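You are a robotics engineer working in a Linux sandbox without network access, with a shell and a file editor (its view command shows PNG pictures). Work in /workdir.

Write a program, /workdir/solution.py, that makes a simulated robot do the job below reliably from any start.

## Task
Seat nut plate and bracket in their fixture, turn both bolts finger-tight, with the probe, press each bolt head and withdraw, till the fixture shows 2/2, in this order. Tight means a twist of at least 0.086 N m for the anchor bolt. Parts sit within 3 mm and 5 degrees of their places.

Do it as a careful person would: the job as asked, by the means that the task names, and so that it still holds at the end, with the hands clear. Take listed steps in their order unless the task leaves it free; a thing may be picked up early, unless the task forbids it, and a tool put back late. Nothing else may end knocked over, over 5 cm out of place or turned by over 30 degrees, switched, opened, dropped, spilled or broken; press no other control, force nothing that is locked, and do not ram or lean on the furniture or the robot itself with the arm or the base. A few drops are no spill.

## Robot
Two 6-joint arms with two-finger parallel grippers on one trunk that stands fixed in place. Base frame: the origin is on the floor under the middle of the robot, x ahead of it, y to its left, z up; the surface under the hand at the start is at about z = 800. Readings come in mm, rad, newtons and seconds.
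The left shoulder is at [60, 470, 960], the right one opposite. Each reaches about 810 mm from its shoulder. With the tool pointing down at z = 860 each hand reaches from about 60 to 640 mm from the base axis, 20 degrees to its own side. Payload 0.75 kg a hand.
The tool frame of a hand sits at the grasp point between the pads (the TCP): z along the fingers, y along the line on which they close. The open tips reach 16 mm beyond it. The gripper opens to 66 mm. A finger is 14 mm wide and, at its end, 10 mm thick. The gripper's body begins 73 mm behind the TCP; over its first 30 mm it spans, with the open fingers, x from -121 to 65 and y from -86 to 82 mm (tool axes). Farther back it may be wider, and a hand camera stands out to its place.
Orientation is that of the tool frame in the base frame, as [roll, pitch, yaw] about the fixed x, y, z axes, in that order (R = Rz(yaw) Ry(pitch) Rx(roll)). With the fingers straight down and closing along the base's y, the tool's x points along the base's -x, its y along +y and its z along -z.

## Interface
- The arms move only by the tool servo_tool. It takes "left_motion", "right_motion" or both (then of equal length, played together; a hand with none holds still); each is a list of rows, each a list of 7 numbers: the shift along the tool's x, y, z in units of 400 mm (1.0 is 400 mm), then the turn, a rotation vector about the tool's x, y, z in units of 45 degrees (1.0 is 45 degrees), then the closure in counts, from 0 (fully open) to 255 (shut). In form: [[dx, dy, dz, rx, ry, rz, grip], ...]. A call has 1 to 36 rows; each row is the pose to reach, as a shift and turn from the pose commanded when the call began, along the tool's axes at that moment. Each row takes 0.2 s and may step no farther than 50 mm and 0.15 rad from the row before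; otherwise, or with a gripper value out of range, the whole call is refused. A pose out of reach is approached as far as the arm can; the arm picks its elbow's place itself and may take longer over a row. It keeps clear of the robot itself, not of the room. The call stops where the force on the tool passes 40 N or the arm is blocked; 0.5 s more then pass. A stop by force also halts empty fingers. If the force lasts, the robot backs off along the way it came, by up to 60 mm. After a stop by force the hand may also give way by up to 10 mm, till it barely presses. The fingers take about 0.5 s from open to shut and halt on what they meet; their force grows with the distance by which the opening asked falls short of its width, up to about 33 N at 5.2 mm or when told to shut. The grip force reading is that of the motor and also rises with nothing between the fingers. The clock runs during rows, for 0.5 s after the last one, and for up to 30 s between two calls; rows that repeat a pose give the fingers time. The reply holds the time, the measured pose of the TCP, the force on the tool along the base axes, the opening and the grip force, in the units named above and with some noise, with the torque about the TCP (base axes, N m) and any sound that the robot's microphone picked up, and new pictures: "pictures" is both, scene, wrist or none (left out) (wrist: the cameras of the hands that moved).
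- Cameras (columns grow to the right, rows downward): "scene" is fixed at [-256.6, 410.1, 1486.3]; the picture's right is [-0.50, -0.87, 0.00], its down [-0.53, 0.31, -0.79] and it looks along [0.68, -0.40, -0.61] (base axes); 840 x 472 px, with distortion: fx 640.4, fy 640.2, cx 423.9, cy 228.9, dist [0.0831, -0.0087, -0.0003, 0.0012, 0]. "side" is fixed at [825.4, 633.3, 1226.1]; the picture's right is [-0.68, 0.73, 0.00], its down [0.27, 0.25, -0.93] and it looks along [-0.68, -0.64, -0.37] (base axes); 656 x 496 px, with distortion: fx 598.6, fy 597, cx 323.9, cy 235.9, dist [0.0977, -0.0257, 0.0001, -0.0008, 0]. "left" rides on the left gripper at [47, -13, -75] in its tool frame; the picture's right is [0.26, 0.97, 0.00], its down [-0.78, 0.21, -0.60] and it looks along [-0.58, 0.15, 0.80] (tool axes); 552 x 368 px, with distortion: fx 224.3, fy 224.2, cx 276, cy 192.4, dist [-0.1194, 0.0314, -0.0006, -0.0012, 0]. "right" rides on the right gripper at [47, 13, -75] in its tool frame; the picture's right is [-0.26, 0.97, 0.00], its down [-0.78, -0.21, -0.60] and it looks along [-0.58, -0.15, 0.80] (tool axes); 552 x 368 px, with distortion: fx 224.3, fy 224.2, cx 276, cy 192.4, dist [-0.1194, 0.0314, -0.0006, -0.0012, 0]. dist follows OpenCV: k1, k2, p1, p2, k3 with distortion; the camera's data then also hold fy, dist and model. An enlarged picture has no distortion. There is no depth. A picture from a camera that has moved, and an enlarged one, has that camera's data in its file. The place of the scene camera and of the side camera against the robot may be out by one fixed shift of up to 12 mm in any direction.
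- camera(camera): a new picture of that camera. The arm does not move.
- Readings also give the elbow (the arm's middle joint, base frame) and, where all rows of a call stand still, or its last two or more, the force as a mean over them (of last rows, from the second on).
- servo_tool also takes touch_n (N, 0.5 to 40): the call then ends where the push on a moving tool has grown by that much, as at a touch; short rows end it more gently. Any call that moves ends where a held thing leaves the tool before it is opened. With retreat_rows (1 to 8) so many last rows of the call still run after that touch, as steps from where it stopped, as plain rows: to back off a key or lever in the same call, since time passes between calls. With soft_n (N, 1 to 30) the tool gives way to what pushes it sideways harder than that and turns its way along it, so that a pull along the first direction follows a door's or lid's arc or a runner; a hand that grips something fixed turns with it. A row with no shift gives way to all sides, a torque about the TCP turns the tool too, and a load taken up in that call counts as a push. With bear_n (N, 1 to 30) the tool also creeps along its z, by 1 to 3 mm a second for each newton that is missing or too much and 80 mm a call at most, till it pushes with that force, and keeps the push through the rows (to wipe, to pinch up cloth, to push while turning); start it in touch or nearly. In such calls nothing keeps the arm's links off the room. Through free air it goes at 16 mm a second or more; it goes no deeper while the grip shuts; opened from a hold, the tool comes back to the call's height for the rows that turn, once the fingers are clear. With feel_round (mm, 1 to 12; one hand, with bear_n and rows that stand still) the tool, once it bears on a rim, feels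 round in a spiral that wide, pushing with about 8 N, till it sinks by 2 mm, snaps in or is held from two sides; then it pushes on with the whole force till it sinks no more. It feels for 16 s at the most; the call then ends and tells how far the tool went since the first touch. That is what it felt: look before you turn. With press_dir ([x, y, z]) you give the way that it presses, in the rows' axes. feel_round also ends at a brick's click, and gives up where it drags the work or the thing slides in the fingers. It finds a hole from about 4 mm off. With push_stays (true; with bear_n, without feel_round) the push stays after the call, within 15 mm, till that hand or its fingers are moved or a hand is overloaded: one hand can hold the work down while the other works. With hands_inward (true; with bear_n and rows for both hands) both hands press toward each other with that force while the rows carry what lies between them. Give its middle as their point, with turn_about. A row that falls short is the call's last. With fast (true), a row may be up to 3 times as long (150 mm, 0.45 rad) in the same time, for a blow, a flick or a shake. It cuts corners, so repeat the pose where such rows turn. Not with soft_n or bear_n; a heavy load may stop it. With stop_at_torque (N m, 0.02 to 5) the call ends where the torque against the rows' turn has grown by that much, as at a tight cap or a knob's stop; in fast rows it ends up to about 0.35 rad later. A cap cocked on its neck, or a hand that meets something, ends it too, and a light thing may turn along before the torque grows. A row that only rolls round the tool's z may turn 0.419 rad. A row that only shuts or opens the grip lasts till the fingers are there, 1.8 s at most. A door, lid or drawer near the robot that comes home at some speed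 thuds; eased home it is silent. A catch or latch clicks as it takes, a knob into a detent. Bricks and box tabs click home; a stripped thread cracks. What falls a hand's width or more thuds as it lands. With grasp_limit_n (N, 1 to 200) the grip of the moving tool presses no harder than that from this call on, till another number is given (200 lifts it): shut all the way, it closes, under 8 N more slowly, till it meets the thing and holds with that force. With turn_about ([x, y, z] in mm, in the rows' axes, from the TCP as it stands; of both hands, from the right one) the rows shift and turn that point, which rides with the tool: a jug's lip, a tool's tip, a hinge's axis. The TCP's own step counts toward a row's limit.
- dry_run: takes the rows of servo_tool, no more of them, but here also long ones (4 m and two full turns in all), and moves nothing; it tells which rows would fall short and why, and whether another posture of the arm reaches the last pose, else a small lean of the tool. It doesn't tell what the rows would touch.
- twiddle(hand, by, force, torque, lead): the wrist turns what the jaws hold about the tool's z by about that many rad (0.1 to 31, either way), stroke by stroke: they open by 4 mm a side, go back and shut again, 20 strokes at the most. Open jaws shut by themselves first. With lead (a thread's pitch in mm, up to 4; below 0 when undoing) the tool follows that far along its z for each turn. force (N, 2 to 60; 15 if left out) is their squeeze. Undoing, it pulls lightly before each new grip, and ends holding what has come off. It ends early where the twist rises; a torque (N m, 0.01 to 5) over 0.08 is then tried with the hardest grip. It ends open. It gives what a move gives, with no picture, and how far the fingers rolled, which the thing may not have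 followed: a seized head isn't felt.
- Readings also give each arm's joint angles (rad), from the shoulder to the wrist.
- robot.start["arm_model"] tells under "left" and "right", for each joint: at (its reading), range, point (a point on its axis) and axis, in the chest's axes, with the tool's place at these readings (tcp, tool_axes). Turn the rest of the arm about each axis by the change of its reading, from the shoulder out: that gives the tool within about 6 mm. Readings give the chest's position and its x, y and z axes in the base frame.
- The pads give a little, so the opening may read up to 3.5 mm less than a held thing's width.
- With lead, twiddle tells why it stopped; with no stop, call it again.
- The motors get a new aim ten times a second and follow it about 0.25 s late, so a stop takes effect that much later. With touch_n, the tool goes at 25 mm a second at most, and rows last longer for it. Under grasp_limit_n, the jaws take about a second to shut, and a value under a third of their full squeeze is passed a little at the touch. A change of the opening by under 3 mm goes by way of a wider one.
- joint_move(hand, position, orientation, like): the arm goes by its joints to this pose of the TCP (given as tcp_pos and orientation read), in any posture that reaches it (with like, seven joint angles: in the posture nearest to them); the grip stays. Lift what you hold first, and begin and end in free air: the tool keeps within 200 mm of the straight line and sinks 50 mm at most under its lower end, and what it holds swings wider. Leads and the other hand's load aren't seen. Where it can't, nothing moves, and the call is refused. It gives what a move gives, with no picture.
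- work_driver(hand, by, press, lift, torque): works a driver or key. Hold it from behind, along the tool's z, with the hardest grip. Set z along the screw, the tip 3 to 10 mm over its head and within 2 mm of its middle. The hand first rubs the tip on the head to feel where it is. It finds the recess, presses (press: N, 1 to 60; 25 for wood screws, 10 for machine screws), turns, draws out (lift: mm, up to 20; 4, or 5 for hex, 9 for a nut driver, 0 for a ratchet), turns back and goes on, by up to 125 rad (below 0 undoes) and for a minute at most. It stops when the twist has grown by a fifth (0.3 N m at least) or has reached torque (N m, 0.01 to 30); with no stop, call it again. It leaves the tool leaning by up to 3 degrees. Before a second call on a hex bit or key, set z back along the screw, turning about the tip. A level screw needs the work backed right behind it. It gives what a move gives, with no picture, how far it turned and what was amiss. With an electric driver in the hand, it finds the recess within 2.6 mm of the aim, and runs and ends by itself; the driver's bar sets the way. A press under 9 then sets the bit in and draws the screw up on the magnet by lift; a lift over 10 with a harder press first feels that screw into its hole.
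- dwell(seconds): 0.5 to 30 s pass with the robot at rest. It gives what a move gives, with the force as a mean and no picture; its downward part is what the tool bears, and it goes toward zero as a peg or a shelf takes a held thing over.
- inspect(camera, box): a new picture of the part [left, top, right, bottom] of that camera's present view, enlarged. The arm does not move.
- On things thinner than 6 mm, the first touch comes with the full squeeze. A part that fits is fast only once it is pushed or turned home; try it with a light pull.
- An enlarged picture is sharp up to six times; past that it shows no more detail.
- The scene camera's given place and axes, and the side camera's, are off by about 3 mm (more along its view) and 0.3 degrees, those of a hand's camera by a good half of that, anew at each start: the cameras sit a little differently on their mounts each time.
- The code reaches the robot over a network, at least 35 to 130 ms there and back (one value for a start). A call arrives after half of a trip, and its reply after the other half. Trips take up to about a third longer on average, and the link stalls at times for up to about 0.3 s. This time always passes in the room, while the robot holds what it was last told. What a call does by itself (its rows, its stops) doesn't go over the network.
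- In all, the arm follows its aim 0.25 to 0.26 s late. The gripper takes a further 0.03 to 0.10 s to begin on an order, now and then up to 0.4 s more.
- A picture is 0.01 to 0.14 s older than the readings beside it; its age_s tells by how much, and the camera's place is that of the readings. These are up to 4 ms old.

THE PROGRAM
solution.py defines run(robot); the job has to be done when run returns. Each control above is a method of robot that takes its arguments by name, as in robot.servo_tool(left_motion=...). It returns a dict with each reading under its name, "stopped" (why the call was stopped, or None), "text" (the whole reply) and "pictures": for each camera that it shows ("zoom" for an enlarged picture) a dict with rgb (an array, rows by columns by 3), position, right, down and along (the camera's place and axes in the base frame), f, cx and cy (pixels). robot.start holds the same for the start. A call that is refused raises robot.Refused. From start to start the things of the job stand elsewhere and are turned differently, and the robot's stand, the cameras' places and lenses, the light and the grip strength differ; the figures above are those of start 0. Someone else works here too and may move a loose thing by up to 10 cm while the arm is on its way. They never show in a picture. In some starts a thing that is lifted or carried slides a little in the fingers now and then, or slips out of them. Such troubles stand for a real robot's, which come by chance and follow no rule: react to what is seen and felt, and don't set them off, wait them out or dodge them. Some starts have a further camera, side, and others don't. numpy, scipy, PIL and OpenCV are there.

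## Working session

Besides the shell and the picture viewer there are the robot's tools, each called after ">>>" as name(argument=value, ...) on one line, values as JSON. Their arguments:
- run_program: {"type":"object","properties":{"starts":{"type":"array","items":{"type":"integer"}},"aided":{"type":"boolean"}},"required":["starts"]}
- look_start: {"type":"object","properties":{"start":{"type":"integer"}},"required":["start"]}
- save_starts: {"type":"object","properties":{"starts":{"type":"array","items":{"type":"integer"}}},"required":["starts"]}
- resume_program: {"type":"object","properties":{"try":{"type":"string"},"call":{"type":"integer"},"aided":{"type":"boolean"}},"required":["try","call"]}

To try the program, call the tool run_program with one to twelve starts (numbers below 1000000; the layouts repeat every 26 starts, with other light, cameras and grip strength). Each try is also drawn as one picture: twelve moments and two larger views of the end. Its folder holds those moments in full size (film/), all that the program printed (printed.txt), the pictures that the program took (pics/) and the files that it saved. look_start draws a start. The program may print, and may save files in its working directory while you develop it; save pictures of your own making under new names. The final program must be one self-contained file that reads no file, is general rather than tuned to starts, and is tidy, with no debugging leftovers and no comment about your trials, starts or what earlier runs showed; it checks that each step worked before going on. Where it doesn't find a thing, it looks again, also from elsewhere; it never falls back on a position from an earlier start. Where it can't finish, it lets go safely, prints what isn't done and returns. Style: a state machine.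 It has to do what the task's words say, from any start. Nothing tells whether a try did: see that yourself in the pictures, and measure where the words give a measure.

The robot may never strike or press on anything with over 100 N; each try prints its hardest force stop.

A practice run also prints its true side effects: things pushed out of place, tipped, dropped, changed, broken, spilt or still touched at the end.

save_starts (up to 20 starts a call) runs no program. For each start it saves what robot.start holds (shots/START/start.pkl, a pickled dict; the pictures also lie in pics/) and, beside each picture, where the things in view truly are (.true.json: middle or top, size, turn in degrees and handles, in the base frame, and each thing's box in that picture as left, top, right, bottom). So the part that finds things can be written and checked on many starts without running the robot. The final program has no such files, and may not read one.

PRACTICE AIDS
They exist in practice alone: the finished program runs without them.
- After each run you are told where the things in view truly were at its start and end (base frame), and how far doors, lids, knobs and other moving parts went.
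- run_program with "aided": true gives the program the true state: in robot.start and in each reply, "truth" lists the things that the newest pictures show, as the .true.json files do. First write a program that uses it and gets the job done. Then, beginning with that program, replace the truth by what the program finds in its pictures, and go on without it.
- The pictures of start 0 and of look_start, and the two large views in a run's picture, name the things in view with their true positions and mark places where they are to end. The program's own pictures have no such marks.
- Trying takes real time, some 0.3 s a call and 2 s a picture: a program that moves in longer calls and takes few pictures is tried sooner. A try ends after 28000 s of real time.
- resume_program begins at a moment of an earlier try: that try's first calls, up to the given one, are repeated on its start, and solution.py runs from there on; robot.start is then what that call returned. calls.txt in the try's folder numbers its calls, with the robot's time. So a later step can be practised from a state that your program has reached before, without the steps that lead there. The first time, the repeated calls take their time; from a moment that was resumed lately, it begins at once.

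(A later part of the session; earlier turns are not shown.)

```bash
cd /workdir && cat src/j_planner.py
```

```text
# ---------------------------------------------------------------- choosing grasps and ways

DOWN = np.diag([-1.0, 1.0, -1.0, 1.0])
TIPS, HEAD_GRIP, TURNING_GAP = 16.2, 20.5, 23.0      # the fingers' ends on the tool; their height and gap at a bolt
LEANS = np.arange(-8, 9) * 8 * DEG

# where the pads go, how far behind the fingers' ends, the width there, a cost, the room for each finger on letting go
SPOTS = {PLATE: [((0, y, z), depth, 23.8, abs(y) / 6 + cost, 3.5)
                 for y in (0, -12, 12, -30, 30) for z, depth, cost in ((8.5, 5, 0), (9.5, 3, 1))],
         BRACKET: [((29.5, y, z), 4, 3, abs(y) / 6 + (z - 26) / 1.5, 3) for y in (0, -12, 12) for z in (26, 28, 30, 32)],
         BOLT: [((0, 0, 23.2), 3.5, 16, 0, 3.5), ((0, 0, 23.5), 2, 16, 0.7, 3.5),
                ((0, 0, 17), 4.5, 22, 3, 3), ((0, 0, 17), 3, 22, 4, 3)],
         PROBE: [((0, 0, 140), 6, 32, 0, 5), ((0, 0, 165), 6, 34, 1.5, 5), ((0, 0, 110), 6, 32, 1.5, 5)]}


class Grasp:
    """The tool's pose in a thing's frame, the thing's width there, and the room that each finger gets on letting go."""

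    def __init__(self, hold, width, cost, release):
        self.hold, self.width, self.cost, self.release = hold, width, cost, release


class Leg:
    """One pick and place: the thing, the arm, its grasp and opening, the goal, and whether that is a stop on the bench."""

    def __init__(self, cost=np.inf, thing=None, arm=None, grasp=None, opening=None, goal=None):
        self.cost, self.thing, self.arm, self.grasp, self.opening, self.goal = cost, thing, arm, grasp, opening, goal
        self.interim = False


def grasps_on(shape, pose):
    """The ways to grip a thing that lies so: the fingers close level, and the tool may lean about that line."""
    axis = pose[:3, 2]
    if shape in (PLATE, BRACKET):
        closings = [pose[:3, 0], -pose[:3, 0]]
    elif abs(axis[2]) > np.cos(25 * DEG):
        closings = [pose[:3, :3] @ (np.cos(a), np.sin(a), 0) for a in np.arange(0, 360, 30) * DEG]
    else:
        closings = [unit(np.cross(Z, axis)), unit(np.cross(axis, Z))]
    found, back = [], inverse(pose)
    for closing, lean in itertools.product(closings, LEANS):
        approach = turn(closing * lean)[:3, :3] @ unit(closing[2] * closing - Z)
        axes = np.cross(closing, approach), closing, approach
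        for point, depth, *rest in SPOTS[shape]:
            found.append(Grasp(back @ frame(carry(pose, point), *axes) @ shift(0, 0, depth - TIPS), *rest))
    return found


def turned_copies(shape, pose):
    """The poses in which a thing serves equally well."""
    count = {PLATE: 2, BRACKET: 1}.get(shape, 24)
    return np.array([pose @ turn(Z * 2 * np.pi * k / count) for k in range(count)])


class Planner:
    """Weighs grasps, places and ways by a cost: about 1 for a slight drawback, infinite for what can't be done."""
    EXTRA_LEG = 5.0
    CORNERS = np.array([(x, y, z) for x, y, z in ((66, 32, -72), (-122, 40, -88), (30, 86, -73), (-40, 86, -73))
                        for y in (y, -y)])

    def __init__(self, bench, arms):
        self.bench, self.arms = bench, arms

    def strain(self, arm, tools, upright=1.0):
        """How ill these poses suit an arm: by their lean, its stretch and its joints' ends. Out of reach is infinite."""
        linkage = arm.linkage
        q = linkage.solve(tools) - arm.offsets
        spare = np.minimum(linkage.spare_reach(tools), linkage.spare_reach(shift(0, 0, 25) @ tools))
        lean = np.arccos(np.clip(-tools[..., 2, 2], -1, 1))
        lowest = (tools[..., 2, :3] @ self.CORNERS.T).min(axis=-1) + tools[..., 2, 3]
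        cost = upright * (lean / 0.45) ** 2 + (np.maximum(75 - spare, 0) / 42) ** 2 + (q[..., 5] / 2.4) ** 4 + (q[..., 3] / 1.5) ** 2
        unfit = (spare < 10) | (q[..., 4] < 0.3) | ((q < linkage.low + 0.15) | (q > linkage.high - 0.15)).any(axis=-1)
        return np.where(unfit | (lowest < TABLE + 7), np.inf, cost)

    def room(self, arm, q, gap, obstacles, held=None, enough=12.0):
        return self.bench.clearance(*self.bench.arm_cloud(arm, q, gap, held), obstacles, enough)

    def tightness(self, arm, tool, gap, obstacles, grace=0.0):
        """A cost for the little room that a hand has at a pose, above it, and on its way back from it."""
        least = np.inf
        for pose in (tool, tool @ shift(0, 0, -18), tool @ shift(0, 0, -45), shift(0, 0, 25) @ tool):
            points, wanted = self.bench.arm_cloud(arm, arm.linkage.solve(pose), gap)
            if self.bench.clearance(points, wanted, obstacles, 0.1) < -grace:
                return np.inf
            high = points[:, 2] > tool[2, 3] - 4
            least = min(least, self.bench.clearance(points[high], wanted[high], obstacles, 8))
        return ((8 - least) / 5) ** 2

    def opening(self, arm, shape, pose, grasp, obstacles):
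        """How wide to open for a grasp, and what it costs."""
        tool = pose @ grasp.hold
        points, _ = self.bench.arm_cloud(arm, arm.linkage.solve(tool), grasp.width + 3.5)
        if self.bench.clearance(points, np.full(len(points), 1.0), [(shape, pose)], 0.1) < 0:
            return np.inf, None
        for room, cost in ((8, 0), (4, 1.5)):
            cost += self.tightness(arm, tool, grasp.width + 2 * room, obstacles)
            if cost < np.inf:
                return cost, grasp.width + 2 * room
        return np.inf, None

    def best_end(self, arm, grasp, goals, obstacles, extra, bound=np.inf, grace=0.0):
        """The goal, of several, at which this grasp costs least, and that cost."""
        tools = goals @ grasp.hold
        costs, best = self.strain(arm, tools) + extra, (bound, None)
        for index in np.argsort(costs)[:24]:
            if costs[index] >= best[0]:
                break
            cost = costs[index] + self.tightness(arm, tools[index], grasp.width + 2 * grasp.release, obstacles, grace)
            if cost < best[0]:
                best = cost, goals[index]
        return best

    def direct(self, thing, pose, goals, extra=0.0, ignore=(), bound=40.0):
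        """The cheapest single pick and place from a pose to any of the goals."""
        grasps, obstacles = grasps_on(thing.shape, pose), self.bench.obstacles([thing, *ignore])
        holds, options = np.array([grasp.hold for grasp in grasps]), []
        for arm in self.arms:
            starts = self.strain(arm, pose @ holds) + [grasp.cost for grasp in grasps]
            starts += 0.1 * np.abs(arm.linkage.solve(pose @ holds) - arm.joints).max(axis=1)
            for index in np.flatnonzero(starts < bound):
                end = (self.strain(arm, goals @ holds[index]) + extra).min()
                options.append((starts[index] + end, starts[index], arm, grasps[index]))
        best = Leg(bound)
        for least, start, arm, grasp in sorted(options, key=lambda option: option[0]):
            if least >= best.cost:
                break
            cost, opening = self.opening(arm, thing.shape, pose, grasp, obstacles)
            if least + cost < best.cost:
                end, goal = self.best_end(arm, grasp, goals, obstacles, extra, best.cost - start - cost)
                if goal is not None:
                    best = Leg(start + cost + end, thing, arm, grasp, opening, goal)
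        return best if best.arm else Leg()

    def end_for(self, thing, goals, extra=0.0):
        """The best of the goals for a thing as it now sits in the hand, or None."""
        grasp = Grasp(inverse(thing.local), thing.rider.gap, 0, 3)
        return self.best_end(thing.rider, grasp, goals, self.bench.obstacles(), extra, grace=1.3)[1]

    def free_places(self, thing, tilt):
        """Poses in which a thing can rest on the bench, clear of the others and of its edge, and how cramped each is."""
        shape, fixture = thing.shape, self.bench.fixture.pose
        obstacles = [pair for pair in self.bench.obstacles([thing]) if pair[0] is not FURNITURE]
        count = 1 if tilt == 0 and shape in STANCES else 12
        stances = [resting(shape, 0, 0, 2 * np.pi * k / count, tilt) for k in range(count)]
        margin, edge = (20, 45) if shape in STANCES else (12, 15)
        places, costs = [], []
        for x, y in itertools.product(range(-70, 111, 36), range(-260, 441, 40)):
            spot = carry(fixture, (x, y, 0))
            above = spot + np.outer((40, 100), Z)
            cramped = ((110 - self.bench.clearance(above, np.array([-50.0, 0.0]), obstacles, 110)) / 35) ** 2 + (max(x, 0) / 110) ** 2
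            for stance in stances:
                pose = shift(*spot[:2], 0) @ stance
                cloud = carry(pose, shape.cloud)
                depth = carry(inverse(fixture), cloud)[:, 0]
                if FRONT + edge < depth.min() and depth.max() < BACK - margin:
                    if self.bench.clearance(cloud, np.full(len(cloud), margin), obstacles, 0.1) > 0:
                        places += [pose @ turn(Z * k * np.pi / 6) for k in range(12 // count)]
                        costs += [cramped] * (12 // count)
        return np.array(places).reshape(-1, 4, 4), np.array(costs)

    def onward_costs(self, shape, places, goals):
        """For each place, a low estimate of the cost of going on from there to the goals, or to a better stance."""
        grasps = grasps_on(shape, places[0])
        holds, best = np.array([grasp.hold for grasp in grasps]), np.full(len(places), np.inf)
        for arm in self.arms:
            if goals is None:
                ends = self.strain(arm, (places @ inverse(places[0]) @ self.righted(places[0]))[:, None] @ holds) + self.EXTRA_LEG
            else:
                ends = self.strain(arm, goals[:, None] @ holds).min(axis=0)
            best = np.minimum(best, (self.strain(arm, places[:, None] @ holds) + ends + [g.cost for g in grasps]).min(axis=1))
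        return best

    @staticmethod
    def righted(pose):
        """A bolt that lies head down, tipped over its flange to lie head up."""
        return resting(BOLT, *carry(pose, BOLT.middle)[:2], heading_of(pose), BOLT_HEAD_UP)

    def relay(self, thing, goals, extra, tilt, bound):
        """The first leg of a way to the goals by a stop on the bench in this stance."""
        (places, cramped), best, final = self.free_places(thing, tilt), Leg(bound), tilt < 90 * DEG
        if not len(places):
            return Leg()
        onward = self.onward_costs(thing.shape, places, goals if final else None) + cramped + self.EXTRA_LEG
        for _ in range(25):
            leg = self.direct(thing, thing.pose, places, onward, bound=best.cost - 1.5)
            if leg.arm is None:
                break
            index = int(np.abs(places - leg.goal).sum(axis=(1, 2)).argmin())
            if final:
                cost = self.direct(thing, leg.goal, goals, extra).cost + self.EXTRA_LEG
            else:
                cost = self.direct(thing, leg.goal, self.righted(leg.goal)[None]).cost + 2 * self.EXTRA_LEG
            leg.cost, leg.interim = leg.cost - onward[index] + cramped[index] + cost, True
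            best = min(best, leg, key=lambda leg: leg.cost)
            alike = (np.linalg.norm(places[:, :3, 3] - leg.goal[:3, 3], axis=1) < 45) & (places[:, :3, 2] @ leg.goal[:3, 2] > 0.8)
            onward[alike] += min(cost + cramped[index] - onward[index], 4)
            onward[index] = np.inf
        return best if best.arm else Leg()

    def out_of_the_way(self, thing, tilt=0.0):
        """Free places for a thing, and what each costs by how near it lies to the work."""
        places, costs = self.free_places(thing, tilt)
        apart = 240 if thing.shape is PROBE else 60 + thing.shape.radius
        for other in [self.bench.fixture, *self.bench.loose]:
            if other is not thing and other.found:
                distances = np.linalg.norm(places[:, :2, 3] - other.middle[:2], axis=1)
                costs = costs + (np.maximum(apart - distances, 0) / 50) ** 2
        return places, costs

    def aside(self, thing):
        """The leg that takes a thing out of the way."""
        tilt = nearest_stance(thing.pose) if thing.shape is BOLT else 0.0
        places, costs = self.out_of_the_way(thing, tilt)
        leg = self.direct(thing, thing.pose, places, costs) if len(places) else Leg()
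        leg.interim = True
        return leg

    def next_leg(self, thing, goals, extra):
        """The next pick and place toward the goals: straight there, by way of the bench, or clearing something away."""
        best = self.direct(thing, thing.pose, goals, extra)
        others = [other for other in self.bench.loose if other is not thing and other.found]
        others.sort(key=lambda other: length(other.middle - thing.middle) - other.shape.radius)
        for other in others if best.cost > self.EXTRA_LEG + 3 else ():
            freed = self.direct(thing, thing.pose, goals, extra, [other], min(best.cost - self.EXTRA_LEG, 14))
            leg = self.aside(other) if freed.arm else Leg()
            if leg.arm:
                return leg
        for tilt in STANCES[BOLT][:3] if thing.shape is BOLT else (0,):
            if best.cost > self.EXTRA_LEG + 3 and tilt_of(thing.pose) - 90 * DEG < tilt <= max(tilt_of(thing.pose), BOLT_HEAD_UP):
                best = min(best, self.relay(thing, goals, extra, tilt, min(best.cost, 60)), key=lambda leg: leg.cost)
        for other in sorted(others, key=lambda other: other.shape is not PROBE):
            spots = [thing.middle] + [goals[0][:3, 3]] * (other.shape is PROBE)
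            if best.arm is None and min(length((other.middle - spot)[:2]) for spot in spots) < 100 + other.shape.radius:
                best = self.aside(other)
        if best.arm is None:
            raise Setback(f'there is no way to grip the {thing.name}')
        return best

    def turning(self, bolt, ignore=()):
        """How to turn a standing bolt: the cost, the arm, the tool's pose about its tips, and the free ends of its roll."""
        obstacles, tips = self.bench.obstacles([bolt, *ignore]), carry(bolt.pose, (0, 0, HEAD_GRIP))
        rolls, best = np.linspace(-2.6, 2.6, 27), (np.inf, None, None, None)
        for arm, lean in itertools.product(self.arms, np.arange(0, 8, 1.5) * DEG):
            attitude = turn(unit(np.cross(Z, arm.linkage.shoulder - tips)) * lean) @ DOWN
            tool = shift(tips) @ attitude @ shift(0, 0, -TIPS)
            spare = arm.linkage.spare_reach(tool)
            cost = (max(50 - spare, 0) / 15) ** 2 + (lean / (3 * DEG)) ** 2
            if spare < 8 or cost >= best[0]:
                continue
            q = arm.linkage.solve(shift(0, 0, TABLE + BOLT_HOME - bolt.pose[2, 3]) @ tool)
            free = [self.room(arm, np.r_[q[:5], roll], TURNING_GAP, obstacles, enough=1) > -2 for roll in rolls]
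            runs = [rolls[list(run)] for is_free, run in itertools.groupby(range(len(rolls)), free.__getitem__) if is_free]
            run = max(runs, key=len, default=[0])
            cost += 12 / max(run[-1] - run[0], 1e-3)
            if len(run) > 5 and cost < best[0]:
                best = cost, arm, attitude, (run[0], run[-1])
        return best

    def route(self, arm, target):
        """Joint angles along a way to a pose: straight, as low as has room, and drawn in toward the shoulder if need be."""
        linkage, obstacles = arm.linkage, self.bench.obstacles()
        margin = 11.0 if arm.held else 24.0
        first, last = arm.joints, linkage.solve(target, spare=3)
        ends = linkage.tool(first), linkage.tool(last)

        def room(q):
            return self.room(arm, q, arm.gap, obstacles, arm.held, margin)

        def raised(index, height, pull):
            pose = linkage.tool(first + shares[index] * (last - first))
            spot = ends[0][:3, 3] + shares[index] * (ends[1][:3, 3] - ends[0][:3, 3])
            inward = unit((linkage.shoulder - spot) * [1, 1, 0]) * pull * min(1, 4 * shares[index], 4 - 4 * shares[index])
            q = linkage.solve(shift(spot + inward + Z * height - pose[:3, 3]) @ pose, spare=8)
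            rolled = first[5] + shares[index] * (last[5] - first[5])
            return np.r_[q[:5], np.clip(rolled + wrapped(q[5] - rolled), -2.97, 2.97)]

        at_ends = room(first), room(last)
        if at_ends[1] < -1:
            raise Setback(f'the {arm.side} arm has no room where it is to go')
        way = max(length(ends[1][:3, 3] - ends[0][:3, 3]), 130 * np.abs(last - first)[3:].max())
        shares = np.linspace(0, 1, int(way / 14) + 2)
        wanted = np.minimum(margin, np.minimum(at_ends[0] + 0.3 * way * shares, at_ends[1] + 0.3 * way * (1 - shares))) - 1
        best = (-np.inf, None)
        for pull in (0, 70, 150):
            heights = np.zeros(len(shares))
            for index in range(1, len(shares) - 1):
                while heights[index] < 260 and room(raised(index, heights[index], pull)) < wanted[index]:
                    heights[index] += 7 + 0.25 * heights[index]
            heights = np.minimum(np.maximum.accumulate(heights), np.maximum.accumulate(heights[::-1])[::-1])
            heights = np.max([np.pad(heights, 2)[k:k + len(heights)] for k in range(5)], axis=0)
            path = [raised(index, height, pull) for index, height in enumerate(heights)]
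            lack = min(room(q) - want for q, want in zip(path, wanted))
            best = max(best, (lack, path + [last]), key=lambda pair: pair[0])
            if lack > -2:
                break
        if best[0] < 3 - margin:
            raise Setback(f'the {arm.side} arm has no free way')
        return best[1]
```

```bash
cd /workdir && cat src/k_scout.py
```

```text
# ---------------------------------------------------------------- looking for things

def slanted(heading):
    """A line of sight that runs down at a slant, toward a heading."""
    return np.array([0.6 * np.cos(heading), 0.6 * np.sin(heading), -0.8])


def wobbles(shape, turns):
    return np.array([shift(shape.middle) @ rotation @ shift(-shape.middle) for rotation in turns])


def turn_grid(*degrees):
    return [turn(np.array(vector) * DEG) for vector in itertools.product(*degrees)]


def orange_spots(view):
    hsv = cv2.cvtColor(cv2.GaussianBlur(view.rgb, (0, 0), 1), cv2.COLOR_RGB2HSV)
    _, _, stats, middles = cv2.connectedComponentsWithStats(cv2.inRange(hsv, (4, 140, 90), (17, 255, 255)))
    return [middles[k + 1] for k in np.argsort(-stats[1:, 4])[:5] if stats[k + 1, 4] > 40]


def probes_behind(view, pixel):
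    """The poses of a probe that stands, leans or lies on the bench with its cap at this pixel."""
    caps = LYING[PROBE][:, :3] @ (0, 0, PROBE_CAP, 1)
    return [shift(view.on_level(pixel, TABLE + cap[2]) - cap) @ pose for cap, pose in zip(caps, LYING[PROBE])]


def lying_poses(shape, tilts):
    """Poses at rest on z = 0, for pairs of a tilt and the headings that go with it, in degrees."""
    return np.array([resting(shape, 0, 0, heading * DEG, tilt * DEG, 0) for tilt, headings in tilts for heading in headings])


LYING = {PLATE: lying_poses(PLATE, [(0, range(0, 180, 5)), (90, range(0, 180, 5))]),
         BRACKET: lying_poses(BRACKET, [(0, range(0, 360, 3))]),
         BLOCK: lying_poses(BLOCK, [(0, range(0, 180, 5))]),
         HOLDER: lying_poses(HOLDER, [(0, range(0, 360, 6))]),
         BOLT: lying_poses(BOLT, [(0, (0, 20, 40)), (180, (0, 20, 40)), (35, range(0, 360, 30)),
                                  (68, range(0, 360, 15)), (112, range(0, 360, 15))]),
         PROBE: lying_poses(PROBE, [(0, (0,))] + [(tilt, range(0, 360, 6)) for tilt in (12, 24, 34, 42, 49, 57, 66, 77, 88.5)])}
WOBBLES = {PLATE: wobbles(PLATE, turn_grid(range(-10, 11, 5), range(-24, 25, 12), range(-8, 9, 4))),
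           BRACKET: wobbles(BRACKET, turn_grid(range(-10, 11, 5), range(-24, 25, 8), range(-6, 7, 3))),
           BLOCK: wobbles(BLOCK, turn_grid((0,), (0,), range(-8, 9, 4))),
           HOLDER: wobbles(HOLDER, turn_grid((0,), (0,), range(-8, 9, 4))),
           PROBE: wobbles(PROBE, turn_grid(range(-12, 13, 3), range(-12, 13, 3), (0,))),
           BOLT: wobbles(BOLT, [turn(Z * heading) @ turn(Y * tilt) @ turn(Z * (spin - heading)) for tilt in np.linspace(0, np.pi, 11)
                                for heading in np.linspace(0, 2 * np.pi, int(20 * np.sin(tilt)) + 1, endpoint=False)
                                for spin in np.arange(3) * 20 * DEG])}
LOOSE = spread((8, 8, 12), 7)


class Scout:
    """Carries the hands' cameras about and finds the things on the bench."""
    SIGHT = unit(np.array([-0.15, 0.0, 1.0]))       # the middle of what a hand's camera sees past the fingers

    def __init__(self, robot):
        self.robot, self.belief = robot, Belief()
        self.bench = Bench(self.belief)
        self.arms = [Arm(robot, side, self.belief) for side in ('left', 'right')]
        self.cameras = {arm: Camera(robot, arm.side, self.belief, arm) for arm in self.arms}
        self.fixed_cameras = [Camera(robot, name, self.belief) for name in ('scene', 'side') if name in robot.start['pictures']]
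        self.planner, self.overview = Planner(self.bench, self.arms), []

    @staticmethod
    def rest_pose(arm):
        return shift(arm.linkage.shoulder + (230, 0, 130)) @ DOWN

    def at_rest(self, arm):
        return length(arm.pose[:3, 3] - self.rest_pose(arm)[:3, 3]) < 40

    def park(self, arm):
        if not self.at_rest(arm):
            arm.follow(self.planner.route(arm, self.rest_pose(arm)), 40)

    def travel(self, arm, target):
        for other in self.arms:
            if other is not arm:
                self.park(other)
        arm.follow(self.planner.route(arm, target), 14 if arm.held else 40)

    def rise(self, arm, height=0.0):
        """Lifts a hand straight up, at least this far, till it and what it holds are clear of everything."""
        obstacles, start = self.bench.obstacles(), arm.pose
        while height < 240 and self.planner.room(arm, arm.linkage.solve(shift(0, 0, height) @ start, spare=5),
                                                 arm.gap, obstacles, arm.held) < 6:
            height += 6
        if height:
            arm.glide(arm.linkage.tool(arm.linkage.solve(shift(0, 0, height) @ start, spare=5)), pace=5)

    def go_see(self, point, distance, arms=None, along=-Z, turned=0.0, thing=None):
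        """Brings a hand's camera to where it sees a point: if it can, along that direction and turned so about it."""
        aims = np.array([turn(Z * heading) @ turn(Y * tilt) @ turn(Z * (roll - heading)) @ DOWN
                         for tilt in np.array([0, 15, 30, 45]) * DEG for heading in np.arange(12 if tilt else 1) * 30 * DEG
                         for roll in np.arange(8) * 45 * DEG])
        sights = aims[:, :3, :3] @ self.SIGHT
        wishes = 12 * (1 - sights @ along) + 1.5 * (1 + aims[:, :2, 0] @ (np.cos(turned), np.sin(turned)))
        options = []
        for arm, stretch in itertools.product(arms or self.arms, (1, 1.25, 1.6)):
            poses = shift(point) @ aims @ shift(-self.cameras[arm].local[:3, 3] - stretch * distance * self.SIGHT)
            costs = self.planner.strain(arm, poses, upright=0) + wishes + 5 * (stretch - 1) + 1.0 * self.at_rest(arm)
            options += [(cost, arm, pose) for cost, pose in zip(costs, poses) if cost < np.inf]
        obstacles = self.bench.obstacles()
        solids = [(other.shape, inverse(other.pose)) for other in self.bench.things
                  if other.found and other.rider is None and thing not in (None, other)]
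        for fussy, (_, arm, pose) in itertools.product((True, False), sorted(options, key=lambda option: option[0])):
            eye = carry(pose, self.cameras[arm].local[:3, 3])
            target = (point + 12 * unit(eye - point))[None]
            if fussy and any(shape.hides(carry(back, eye), carry(back, target), 4)[0] for shape, back in solids):
                continue
            if self.bench.clearance(*self.bench.arm_cloud(arm, arm.linkage.solve(pose), arm.gap, arm.held), obstacles) >= 12:
                self.travel(arm, pose)
                return arm
        raise Setback('no hand can get a view of the place')

    def look(self, arm, *things, border=12):
        """One picture around some things, and whether each was found in it."""
        view = self.cameras[arm].shoot(np.vstack([carry(thing.pose, thing.shape.corners) for thing in things]), border)
        return [self.bench.track(thing, view) for thing in things]

    def picture(self, camera, points=None, border=10, seen=None):
        view = camera.shoot(points, border)
        if view is None:
            raise Setback(f'the {camera.name} camera does not see the place')
        view.blockers = self.bench.blockers(view, seen)
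        return view

    def find_fixture(self):
        """Looks along the bench till the fixture shows, and then sets both arms' errors by it."""
        fixture = self.bench.fixture
        for turns, x, y in itertools.product((np.arange(-2, 3), np.arange(120)), (400, 500, 320), (0, 220, -220)):
            arm = self.go_see(np.array([x, y, TABLE]), 400)
            self.cameras[arm].calibrate()
            places = np.array([(x + dx, y + dy, TABLE) for dx in (-80, 0, 80) for dy in range(-200, 201, 100)])
            view = self.picture(self.cameras[arm], places, 70)
            top = view.from_above(places, 170, 0.8)
            fits = [fit for place in places for fit in
                    top.search(FIXTURE, [shift(place) @ turn(Z * k * 3 * DEG) for k in turns], 55, level=True)[:1]]
            for fit in sorted(fits, key=lambda fit: -fit.support * min(fit.seen + 0.3, 1))[:2]:
                say('   fixture candidate', fit.pose[:3, 3], fit.support, fit.seen)
                self.bench.set_down(fixture, fit.pose, (25, 25, 0.3), (0.1, 0.1, 4))
                if self.take_bearings(arm):
                    return
                fixture.local = None
        raise Setback('the fixture is nowhere to be seen')

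    def take_bearings(self, arm):
        """Learns an arm's errors from views of the fixture; tells whether it showed."""
        fixture, shown = self.bench.fixture, 0
        for along, turned in ((-Z, 0), (slanted(0.5), 0.9), (slanted(-0.5), -0.9), (slanted(0), 0)):
            self.go_see(fixture.pose[:3, 3], 320, [arm], along, turned, fixture)
            self.cameras[arm].calibrate()
            view = self.picture(self.cameras[arm], carry(fixture.pose, FIXTURE.corners), 15 if shown else 60)
            shown += self.bench.track(fixture, view, least=0.55)
            if shown == 3:
                break
        return shown > 0

    def survey_patch(self, centre, half, along=-Z):
        """A picture of a patch of the bench, with the patch's tiles."""
        fixture = self.bench.fixture.pose
        counts = np.ceil(np.array(half) / 50)
        tiles = carry(fixture, [(centre[0] + x, centre[1] + y, 0) for x, y in itertools.product(
            *((np.arange(n) - (n - 1) / 2) * 2 * h / n for n, h in zip(counts, half)))])
        middle = tiles.mean(axis=0)
        arm = self.go_see(middle, 130 + 3 * half[1], along=along, turned=np.sign(middle[1]) * np.pi / 2 * (half[0] > half[1]))
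        return self.picture(self.cameras[arm], tiles, 65), tiles

    def survey_strip(self, offset=0, along=-Z):
        return [self.survey_patch((20, y), (150, 90), along) for y in range(offset + 380, -420, -180)]

    def scan(self, thing, view, tiles):
        """Rough poses at which a picture may show a thing."""
        shape = thing.shape
        fingers = view.blockers[-1:] if view.source.rider else []
        known = [(other.shape, other.pose, 0.6) for other in self.bench.things if other.found and other is not thing]
        view.blockers = known + fingers
        if shape is PROBE:
            rough = [fit for pixel in orange_spots(view) for fit in view.search(PROBE, probes_behind(view, pixel), 5)[:3]]
        else:
            top = view.from_above(tiles, 50 + shape.radius, 1.2 / shape.grain)
            for other, pose, _ in view.blockers:
                top.pass_over(other, pose, whole=other not in (FIXTURE, LOADED_FIXTURE, BRACKET))
            rough = [fit for tile in tiles for fit in top.search(shape, shift(tile) @ LYING[shape], 55, level=True)[:2]]
        rough = sorted((fit for fit in rough if self.bench.holds(carry(fit.pose, shape.middle))), key=lambda fit: -fit.merit)[:6]
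        for fit in rough:
            while fit.pose[2, 3] < TABLE + 90 and not self.bench.admits(thing, fit.pose, 3):
                fit.pose = shift(3 * unit(view.eye - fit.pose[:3, 3])) @ fit.pose
        fits = [view.refine(shape, fit.pose, fit.pose, spread((3, 3, 5), 3), 2.4 * shape.grain) for fit in rough]
        return [Fit(fit.pose, min(fit.support, 1.5 * first.support), fit.seen) for first, fit in zip(rough, fits)]

    def surveys(self, thing):
        """Sets of pictures in which to seek a thing: those at hand, its last place, then the whole strip from new sides."""
        if thing.last_seen is None:
            yield self.overview
        for half, along in ((70, -Z), (140, -Z), (110, slanted(1.2)), (110, slanted(-1.2))) if thing.last_seen is not None else ():
            x, y, _ = carry(inverse(self.bench.fixture.pose), thing.last_seen)
            yield [self.survey_patch((np.clip(x, half - 130, 170 - half), y + side * half / 2), (half, 70), along)
                   for side in ((0,) if half == 70 else (1, -1))]
        for offset, along in ((90, -Z), (45, slanted(1.4)), (135, slanted(-1.4))):
            self.overview = self.survey_strip(offset, along)
            yield self.overview

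    def locate(self, thing):
        """Makes sure of where a thing lies; if it is not where it was, it is sought."""
        if thing.rider is not None or thing.examined or thing.found and self.examine(thing):
            return
        if thing.found:
            self.bench.lose(thing)
        refuted = []
        for patches in self.surveys(thing):
            if thing.shape is PROBE:
                cameras = self.fixed_cameras + [self.cameras[arm] for arm in self.arms]
                patches = patches + [(self.picture(camera), None) for camera in cameras]
            fits = sorted((fit for patch in patches for fit in self.scan(thing, *patch)), key=lambda fit: -fit.merit)
            say('   SCAN', thing.name, [(carry(f.pose, thing.shape.middle).round().astype(int).tolist(), round(f.support, 2), round(float(f.seen), 2)) for f in fits[:5]])
            tried = 0
            for fit in fits:
                middle = carry(fit.pose, thing.shape.middle)
                if tried < 2 and fit.merit > 0.36 and sum(length((middle - spot)[:2]) < 20 for spot in refuted) < 1 + (not tried):
                    self.bench.set_down(thing, fit.pose, 5, 5)
                    if self.examine(thing):
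                        return
                    refuted.append(middle)
                    thing.local, tried = None, tried + 1
        raise Setback(f'the {thing.name} is nowhere to be seen')

    def close_up(self, thing, along):
        """A close picture of a thing, and the poses that fit it best."""
        shape, fixture = thing.shape, self.bench.fixture
        arm = self.go_see(thing.middle, 140 + 1.7 * shape.radius, along=along, thing=thing)
        if length(thing.middle - fixture.middle) < 120:
            self.look(arm, fixture)
        view = self.picture(self.cameras[arm], carry(thing.pose, shape.corners), 22, thing)
        rough = view.search(shape, thing.pose @ WOBBLES[shape], 22)[:10]
        fits = [view.refine(shape, fit.pose, fit.pose, LOOSE, 2.4 * shape.grain) for fit in rough]
        return view, sorted(fits, key=lambda fit: -fit.merit)[:4]

    def examine(self, thing):
        """Pins a roughly known thing down from two sides; tells whether it is really there."""
        shape, looks, best = thing.shape, [], Fit(None)
        across = wrapped(heading_of(thing.pose) + (np.pi / 2 if shape in STANCES else 0), np.pi)
        across = 0.0 if shape in STANCES and tilt_of(thing.pose) < 20 * DEG else across
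        for along in (-Z, slanted(across), slanted(across + 1.3), slanted(across - 1.3)):
            looks.append(self.close_up(thing, along))
            for pair in looks[:-1]:
                for (view, fits), (other, _) in itertools.permutations((pair, looks[-1])):
                    if unit(view.eye - thing.middle) @ unit(other.eye - thing.middle) < np.cos(12 * DEG):
                        agreed = [view.agree(other, shape, fit, LOOSE) for fit in fits]
                        best = max([best] + [fit for fit in agreed if self.bench.admits(thing, fit.pose, 5)], key=lambda fit: fit.merit)
            single = max((fit for _, fits in looks for fit in fits), key=lambda fit: fit.merit, default=Fit(None))
            EXAMINED(self, thing, looks, single, best)
            if best.merit > 0.6 - 0.025 * len(looks):
                self.bench.settle_at(thing, best.pose)
                self.bench.track(thing, looks[-1][0])
                return True
            if len(looks) > 1 and single.merit < 0.48:
                break
            if single.merit > 0.48:
                thing.local = single.pose
        return False
```

```bash
cd /workdir && cat src/l_hands.py prog.py test10.py
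```

```text
# ---------------------------------------------------------------- picking up and putting down

class Descent:
    """The way of a held thing straight down to a place on a base, kept up with what is believed of both."""

    def __init__(self, thing, base, place):
        self.thing, self.arm, self.base, self.place = thing, thing.rider, base, place
        self.planned = self.goal @ inverse(thing.local)

    @property
    def goal(self):
        return self.base.pose @ self.place

    @property
    def point(self):
        """The thing's foot, on the tool."""
        return self.thing.local[:3, 3]

    @property
    def height(self):
        return self.thing.middle[2] - carry(self.goal, self.thing.shape.middle)[2]

    def tool(self, up, aside=(0, 0)):
        local = self.thing.local
        return shift(*aside, up) @ unspun(self.thing.shape, self.goal, self.planned @ local) @ inverse(local)

    def sink(self, press):
        """Goes down step by step while the thing follows, aiming at most `press` below the place."""
        before = np.inf
        while before - 1.5 > self.height > 0.5 - press:
            before = self.height
            self.arm.glide(self.tool(max(before - 4.5, -press)), pace=1.5, touching=True)


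class Hands(Scout):
    """Picks things up, carries them, works them into their places and lets them go."""

    def confirm(self, arm, thing, *marks):
        """Makes sure that a thing is where it is believed to be, or close by. The marks tell where the hand is."""
        if marks:
            self.look(arm, *marks)
        if not self.look(arm, thing)[0]:
            self.belief.loosen(thing, spread(4, 8) if thing.rider else spread((5, 5, 0.5), (1, 1, 6)))
            if not self.look(arm, thing, border=25)[0]:
                thing.examined = False
                raise Setback(f'the {thing.name} is not where it was')

    def check_hold(self, thing, *marks):
        arm = thing.rider
        if arm.gap < 1:
            raise Setback(f'the {thing.name} has left the hand')
        self.belief.loosen(thing, spread((1.2, 0.2, 1.2), (1, 3, 1)))
        self.confirm(arm, thing, *marks)

    def pick(self, leg):
        arm, thing, planned = leg.arm, leg.thing, leg.thing.pose

        def tool(back):
            return unspun(thing.shape, thing.pose, planned) @ leg.grasp.hold @ shift(0, 0, -back)
        arm.set_gap(leg.opening)
        self.travel(arm, tool(60))
        self.belief.loosen(thing, spread((2, 2, 0), (0, 0, 2)))
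        self.confirm(arm, thing)
        arm.glide(tool(28))
        self.confirm(arm, thing)
        arm.settle(tool(20), across=1.0, upward=2.5, degrees=1.5)
        arm.glide(tool(1), pace=5)
        arm.settle(tool(0), across=0.8, upward=0.8)
        self.confirm(arm, thing)
        arm.settle(tool(0), across=0.6, upward=0.8, degrees=1.2)
        local = inverse(arm.pose) @ thing.pose
        arm.set_gap(0)
        if not max(leg.grasp.width - 4, 1) < arm.gap < leg.grasp.width + 1.5:
            arm.set_gap(leg.opening)
            self.bench.set_down(thing, thing.pose, 3, 5)
            raise Setback(f'the fingers missed the {thing.name}')
        self.bench.take_up(thing, arm, local)
        self.rise(arm, 18)
        self.check_hold(thing)

    def hover(self, way, entry, marks):
        """Carries a thing to just over a rim that lies `entry` above its place."""
        self.travel(way.arm, way.tool(entry + 22))
        self.check_hold(way.thing, *marks)
        way.arm.glide(way.tool(entry + 10), pace=6)
        self.check_hold(way.thing, *marks)
        way.arm.glide(way.tool(entry + 4), pace=2)

    def lower_in(self, way, entry, press, marks=()):
        """Brings a held thing down to its place through a rim; it is swung round wherever it catches."""
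        thing, arm = way.thing, way.arm
        self.hover(way, entry, marks)
        arm.settle(way.tool(entry + 3), way.point, across=0.5 if entry else 1.5, upward=1.8, degrees=(0.9, 0.9, 0.5))
        way.sink(press)
        for radius in (3, 4.5, 6, 7.5) if entry else ():
            if way.height < 1.5 and (radius > 3 or thing.shape in STANCES):
                break
            arm.circle(way.point, radius)
            way.sink(press)
        self.check_hold(thing, *marks)
        if way.height > (2.5 if entry else 5):
            raise Setback(f'the {thing.name} does not go down')

    def stand_in(self, way, entry, marks):
        """Stands a bolt in a hole. Pressed on the rim it would tip in the fingers, so there it is lifted and set anew."""
        bolt, arm = way.thing, way.arm
        self.hover(way, entry, marks)
        for aside in [(0, 0)] * 2 + [(1.3 * np.cos(a), 1.3 * np.sin(a)) for a in np.arange(5) * 144 * DEG]:
            self.check_hold(bolt, *marks)
            arm.settle(way.tool(entry + 2, aside), way.point, across=0.4, upward=0.9, degrees=(1.5, 1.5, 4))
            for up in (entry - 1.2, 0.8, -0.7):
                arm.glide(way.tool(up, aside), pace=1.2, touching=True)
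                say('   STAND', aside, up, tw(twist_between(way.goal, bolt.pose)), arm.force)
                if way.height > up + 1.8:
                    break
            self.check_hold(bolt)
            say('   STOOD', tw(twist_between(way.goal, bolt.pose)), way.height, tilt_of(bolt.pose) / DEG, TRUTH(bolt))
            if way.height < 2 and tilt_of(bolt.pose) < 7 * DEG:
                return
            arm.glide(shift(0, 0, entry + 4 - way.height) @ arm.pose, pace=2)
        raise Setback(f'the {bolt.name} does not go into its hole')

    def release(self, thing, drop=0.0):
        arm, pose = thing.rider, shift(0, 0, -drop) @ thing.pose
        arm.set_gap(arm.gap + (10 if thing.shape is not BRACKET else 6.5))
        self.bench.set_down(thing, pose, 2, 3)
        arm.glide(arm.pose @ shift(0, 0, -45), pace=6)
        self.rise(arm)

    def put_down(self, thing, place=None):
        """Leaves a held thing on the bench: at this place, or else at any free one."""
        goal = None if place is None else self.planner.end_for(thing, turned_copies(thing.shape, place))
        for tilt in STANCES.get(thing.shape, (0,)):
            if goal is None:
                places, costs = self.planner.out_of_the_way(thing, tilt)
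                spun = [unspun(thing.shape, place, thing.pose) for place in places] if tilt else places
                goal = self.planner.end_for(thing, np.array(spun), costs) if len(places) else None
        if goal is None:
            raise Setback(f'there is no place for the {thing.name}')
        fixture = self.bench.fixture
        self.lower_in(Descent(thing, fixture, inverse(fixture.pose) @ goal), 0, 0.7 if thing.shape is BOLT else 2.0)
        self.release(thing)

    def move(self, leg):
        self.pick(leg)
        if leg.interim:
            self.put_down(leg.thing, leg.goal)
            self.locate(leg.thing)

    def free_hands(self):
        for arm in self.arms:
            if arm.held is not None:
                self.put_down(arm.held)
        for thing in self.bench.loose:
            self.locate(thing)

    def fetch(self, thing, base, places, extra=0.0):
        """Gets a thing into a hand, gripped so that it can go to one of some places on a base; gives the way there."""
        for _ in range(8):
            if thing.rider is not None:
                goal = self.planner.end_for(thing, base.pose @ places, extra)
                if goal is not None:
                    return Descent(thing, base, inverse(base.pose) @ goal)
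            self.free_hands()
            self.move(self.planner.next_leg(thing, base.pose @ places, extra))
        raise Setback(f'the {thing.name} could not be gripped as it has to be')

    def press_flat(self, thing, seat, spots):
        """Pushes a thing that hangs askew onto its seat, with shut fingertips on the highest of some spots on it."""
        obstacles, options = self.bench.obstacles([thing]), []
        attitudes = np.array([turn(Z * heading) @ turn(Y * lean) @ DOWN @ shift(0, 0, -TIPS)
                              for heading in np.arange(12) * 30 * DEG for lean in LEANS[5:12]])
        for arm, now, then in ((arm, *pair) for arm in self.arms for pair in zip(carry(thing.pose, spots), carry(seat, spots))):
            tools = shift(*now[:2], then[2] + 3) @ attitudes
            costs = self.planner.strain(arm, tools, upright=3) + then[2] - now[2]
            options += [(cost, arm, tool, now[2] - then[2]) for cost, tool in zip(costs, tools) if cost < np.inf]
        for _, arm, tool, excess in sorted(options, key=lambda option: option[0]):
            if self.planner.room(arm, arm.linkage.solve(tool), 0, obstacles) > 1:
                thing.examined = False
                arm.set_gap(0)
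                self.bench.loose.remove(thing)
                try:
                    self.travel(arm, shift(0, 0, excess + 25) @ tool)
                finally:
                    self.bench.loose.append(thing)
                arm.glide(shift(0, 0, -6) @ tool, pace=2, touching=True)
                arm.glide(shift(0, 0, 40) @ tool, pace=6)
                return
        raise Setback(f'no finger gets at the {thing.name}')

    def recover(self):
        """After a setback: notes what has left a hand, and takes the hands clear of the work."""
        for arm in self.arms:
            arm.set_gap(0 if arm.held else max(arm.gap + 4, 10))
            if arm.held and arm.gap < 1:
                self.bench.lose(arm.held)
            arm.forget_aim()
            if not self.at_rest(arm):
                arm.glide(shift(0, 0, 20) @ arm.pose if arm.held else arm.pose @ shift(0, 0, -25), pace=5, touching=True)
                arm.forget_aim()
                self.rise(arm)
import pickle,time,traceback
LOG=open('log.txt','w')
def say(*a,**k): print(*a,file=LOG,flush=True,**k)
np.set_printoptions(linewidth=200,suppress=True,precision=2)
def tw(t): return np.r_[t[:3],t[3:]/DEG].round(2)
class Spy:
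    def __init__(s,r): s.r=r; s.start=r.start; s.Refused=r.Refused; s.n=0; s.truth=r.start.get('truth')
    known={}
    def watch(s,k):
        for x in s.truth or []:
            if x['name'] in ('nut plate','anchor bracket','probe','bolt block','anchor bolt'):
                old=s.known.setdefault(x['name'],[]); c=np.array(x['centre'])
                if not any(length(c-o)<6 for o in old): old.append(c); say('   ',s.n,'TRUTHNEW',x['name'],x['centre'],x['yaw'],x['tilt'])
    def __getattr__(s,k):
        def f(**kw):
            s.n+=1; r=getattr(s.r,k)(**kw); s.truth=r.get('truth',s.truth)
            s.watch(k)
            extra=[x for x in r['text'].split('\n') if not x.startswith(('left_','right_','chest','t:','taken','stops so far')) and 'joints allow' not in x and 'of its own' not in x]
            if extra: say('   ',s.n,k,'TEXT',extra)
            return r
        return f
SPY=None
def draw(view,items,text):
    im=view.rgb[:,:,::-1].copy()
    for n,(shape,pose) in enumerate(items):
        for p in view.outline(shape,pose)[1]: cv2.circle(im,tuple(np.round(p*16).astype(int).tolist()),10,[(0,0,255),(0,200,0)][n],-1,cv2.LINE_AA,4)
    cv2.putText(im,text,(5,22),0,.7,(0,0,0),4); cv2.putText(im,text,(5,22),0,.7,(0,255,255),1)
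    return im
_locate=View.locate; NAMES={FIXTURE:'fix',LOADED_FIXTURE:'fixL',PLATE:'plate',BRACKET:'bracket',BOLT:'bolt',PROBE:'probe',HOLDER:'holder',BLOCK:'block'}
def locate(v,shape,expected,doubt):
    f=_locate(v,shape,expected,doubt); n=NAMES.get(shape,'?')
    if QUIET: return f
    say('   ',SPY.n,'fit',n,'sup %.2f seen %.2f'%(f.support,f.seen),tw(twist_between(expected,f.pose)),'sd',tw(np.sqrt(np.diag(doubt))))
    cv2.imwrite('f%03d_%s.jpg'%(SPY.n,n),draw(v,[(shape,f.pose)],'%d %s %.2f'%(SPY.n,n,f.support)))
    return f
View.locate=locate
_settle=Arm.settle
def settle(a,target,point=(0,0,10),**k):
    n=SPY.n; m0=a.miss(target,point); r=_settle(a,target,point,**k); say('   ',SPY.n,'settle',SPY.n-n,tw(m0),'->',tw(a.miss(target,point)),'z %.1f'%a.pose[2,3],'F',a.force); return r
Arm.settle=settle
_gap=Arm.set_gap
def set_gap(a,gap,**k): _gap(a,gap,**k); say('   ',SPY.n,'gap asked %.1f got %.1f'%(gap,a.gap))
Arm.set_gap=set_gap
def from_truth(H,truth):
    b=H.bench; bolts=iter(b.bolts); rng=np.random.default_rng(0)
    for x in truth:
        t={'bracket fixture':b.fixture,'nut plate':b.plate,'anchor bracket':b.bracket,'probe':b.probe,'bolt block':b.block}.get(x['name']) or (next(bolts) if x['name']=='anchor bolt' else None)
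        if t: b.set_down(t,shift(*x['centre'][:2],800)@turn(Z*(x['yaw']+90)*DEG),(2,2,.3),(.2,.2,20 if t.shape is BOLT else 1))
    b.set_down(b.holder,b.fixture.pose@shift(57.5,-190,0),1,.3)
def run(robot):
    global SPY
    SPY=Spy(robot)
    try: test(SPY)
    except Exception: say(traceback.format_exc()); print('EXC')
_play=Arm.play
def play(a,path,*p,**k):
    q0=a.joints.copy()
    try: _play(a,path,*p,**k)
    finally:
        if VERBOSE: say('     ',SPY.n,'play',len(path),'go',tw(twist_between(a.linkage.tool(q0),a.linkage.tool(path[-1])))[:3].round(1),'left',tw(twist_between(a.pose,a.linkage.tool(path[-1]))).round(1),'dq',((path[-1]-q0)*1000).round().astype(int),'e',((path[-1]-a.joints)*1000).round().astype(int),'F',a.force.round().astype(int))
Arm.play=play
VERBOSE=False

def EXAMINED(H,thing,looks,single,best):
    say('   ',SPY.n,'EXAM',thing.name,len(looks),'here',[round(f.merit,2) for f in looks[-1][1]],'both %.2f'%best.merit,'' if best.pose is None else '%s tilt %.1f'%(carry(best.pose,thing.shape.middle).round(1),tilt_of(best.pose)/DEG))
    v,fits=looks[-1]; items=[(thing.shape,f.pose) for f in fits[:1]]+([(thing.shape,best.pose)] if best.pose is not None else [])
    cv2.imwrite('f%03d_exam.jpg'%SPY.n,draw(v,items,'%d %s %.2f %.2f'%(SPY.n,thing.name,fits[0].merit if fits else 0,best.merit)))
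_agree=View.agree
def agree(v,*a):
    global QUIET
    QUIET=True
    try: return _agree(v,*a)
    finally: QUIET=False
View.agree=agree; QUIET=False
TN={'bracket':'anchor bracket','nut plate':'nut plate','probe':'probe','fixture':'bracket fixture','block':'bolt block','holder':'-'}
SEEN={}
def TRUTH(thing):
    xs=[x for x in SPY.truth or [] if x['name']==TN.get(thing.name,'anchor bolt')]
    near=thing.middle if thing.found else thing.last_seen
    xs.sort(key=lambda x:length(np.array(x['centre'])-near))
    return (xs[0]['centre'],xs[0]['yaw'],xs[0]['tilt']) if xs else None
_loc=Scout.locate
def s_locate(H,thing):
    if thing.rider is not None or thing.examined: return
    t=time.time(); n=SPY.n; _loc(H,thing); say('LOCATED',thing.name,thing.middle.round(1),'tilt %.1f'%(tilt_of(thing.pose)/DEG),'TRUE',TRUTH(thing),'%d calls %.0fs'%(SPY.n-n,time.time()-t))
Scout.locate=s_locate
_nl=Planner.next_leg
def nl(P,*a):
    t=time.time(); leg=_nl(P,*a); ln=lambda T:np.degrees(np.arccos(np.clip(-T[2,2],-1,1)))
    say('LEG',leg.thing.name,leg.arm.side,'cost %.1f'%leg.cost,'interim' if leg.interim else '','w',leg.grasp.width,'at',leg.grasp.hold[:3,3].round(),'lean %.0f/%.0f'%(ln(leg.thing.pose@leg.grasp.hold),ln(leg.goal@leg.grasp.hold)),'%.1fs'%(time.time()-t)); return leg
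Planner.next_leg=nl
def PEEK(H,tag):
    S=carry(H.bench.fixture.pose,SCREEN)
    cams=[c for c in H.fixed_cameras if c.pose[0,3]<S[0,0]-100][:1] or [H.cameras[H.bench.probe.rider]]
    v=cams[0].shoot(np.vstack([S,carry(H.bench.fixture.pose,[(-20,50,30),(-20,-50,30)])]),20)
    if v: cv2.imwrite('peek%03d_%s.jpg'%(SPY.n,tag),v.rgb[:,:,::-1])
def test(robot): Job(robot).carry_out(); say('END',SPY.n)
```

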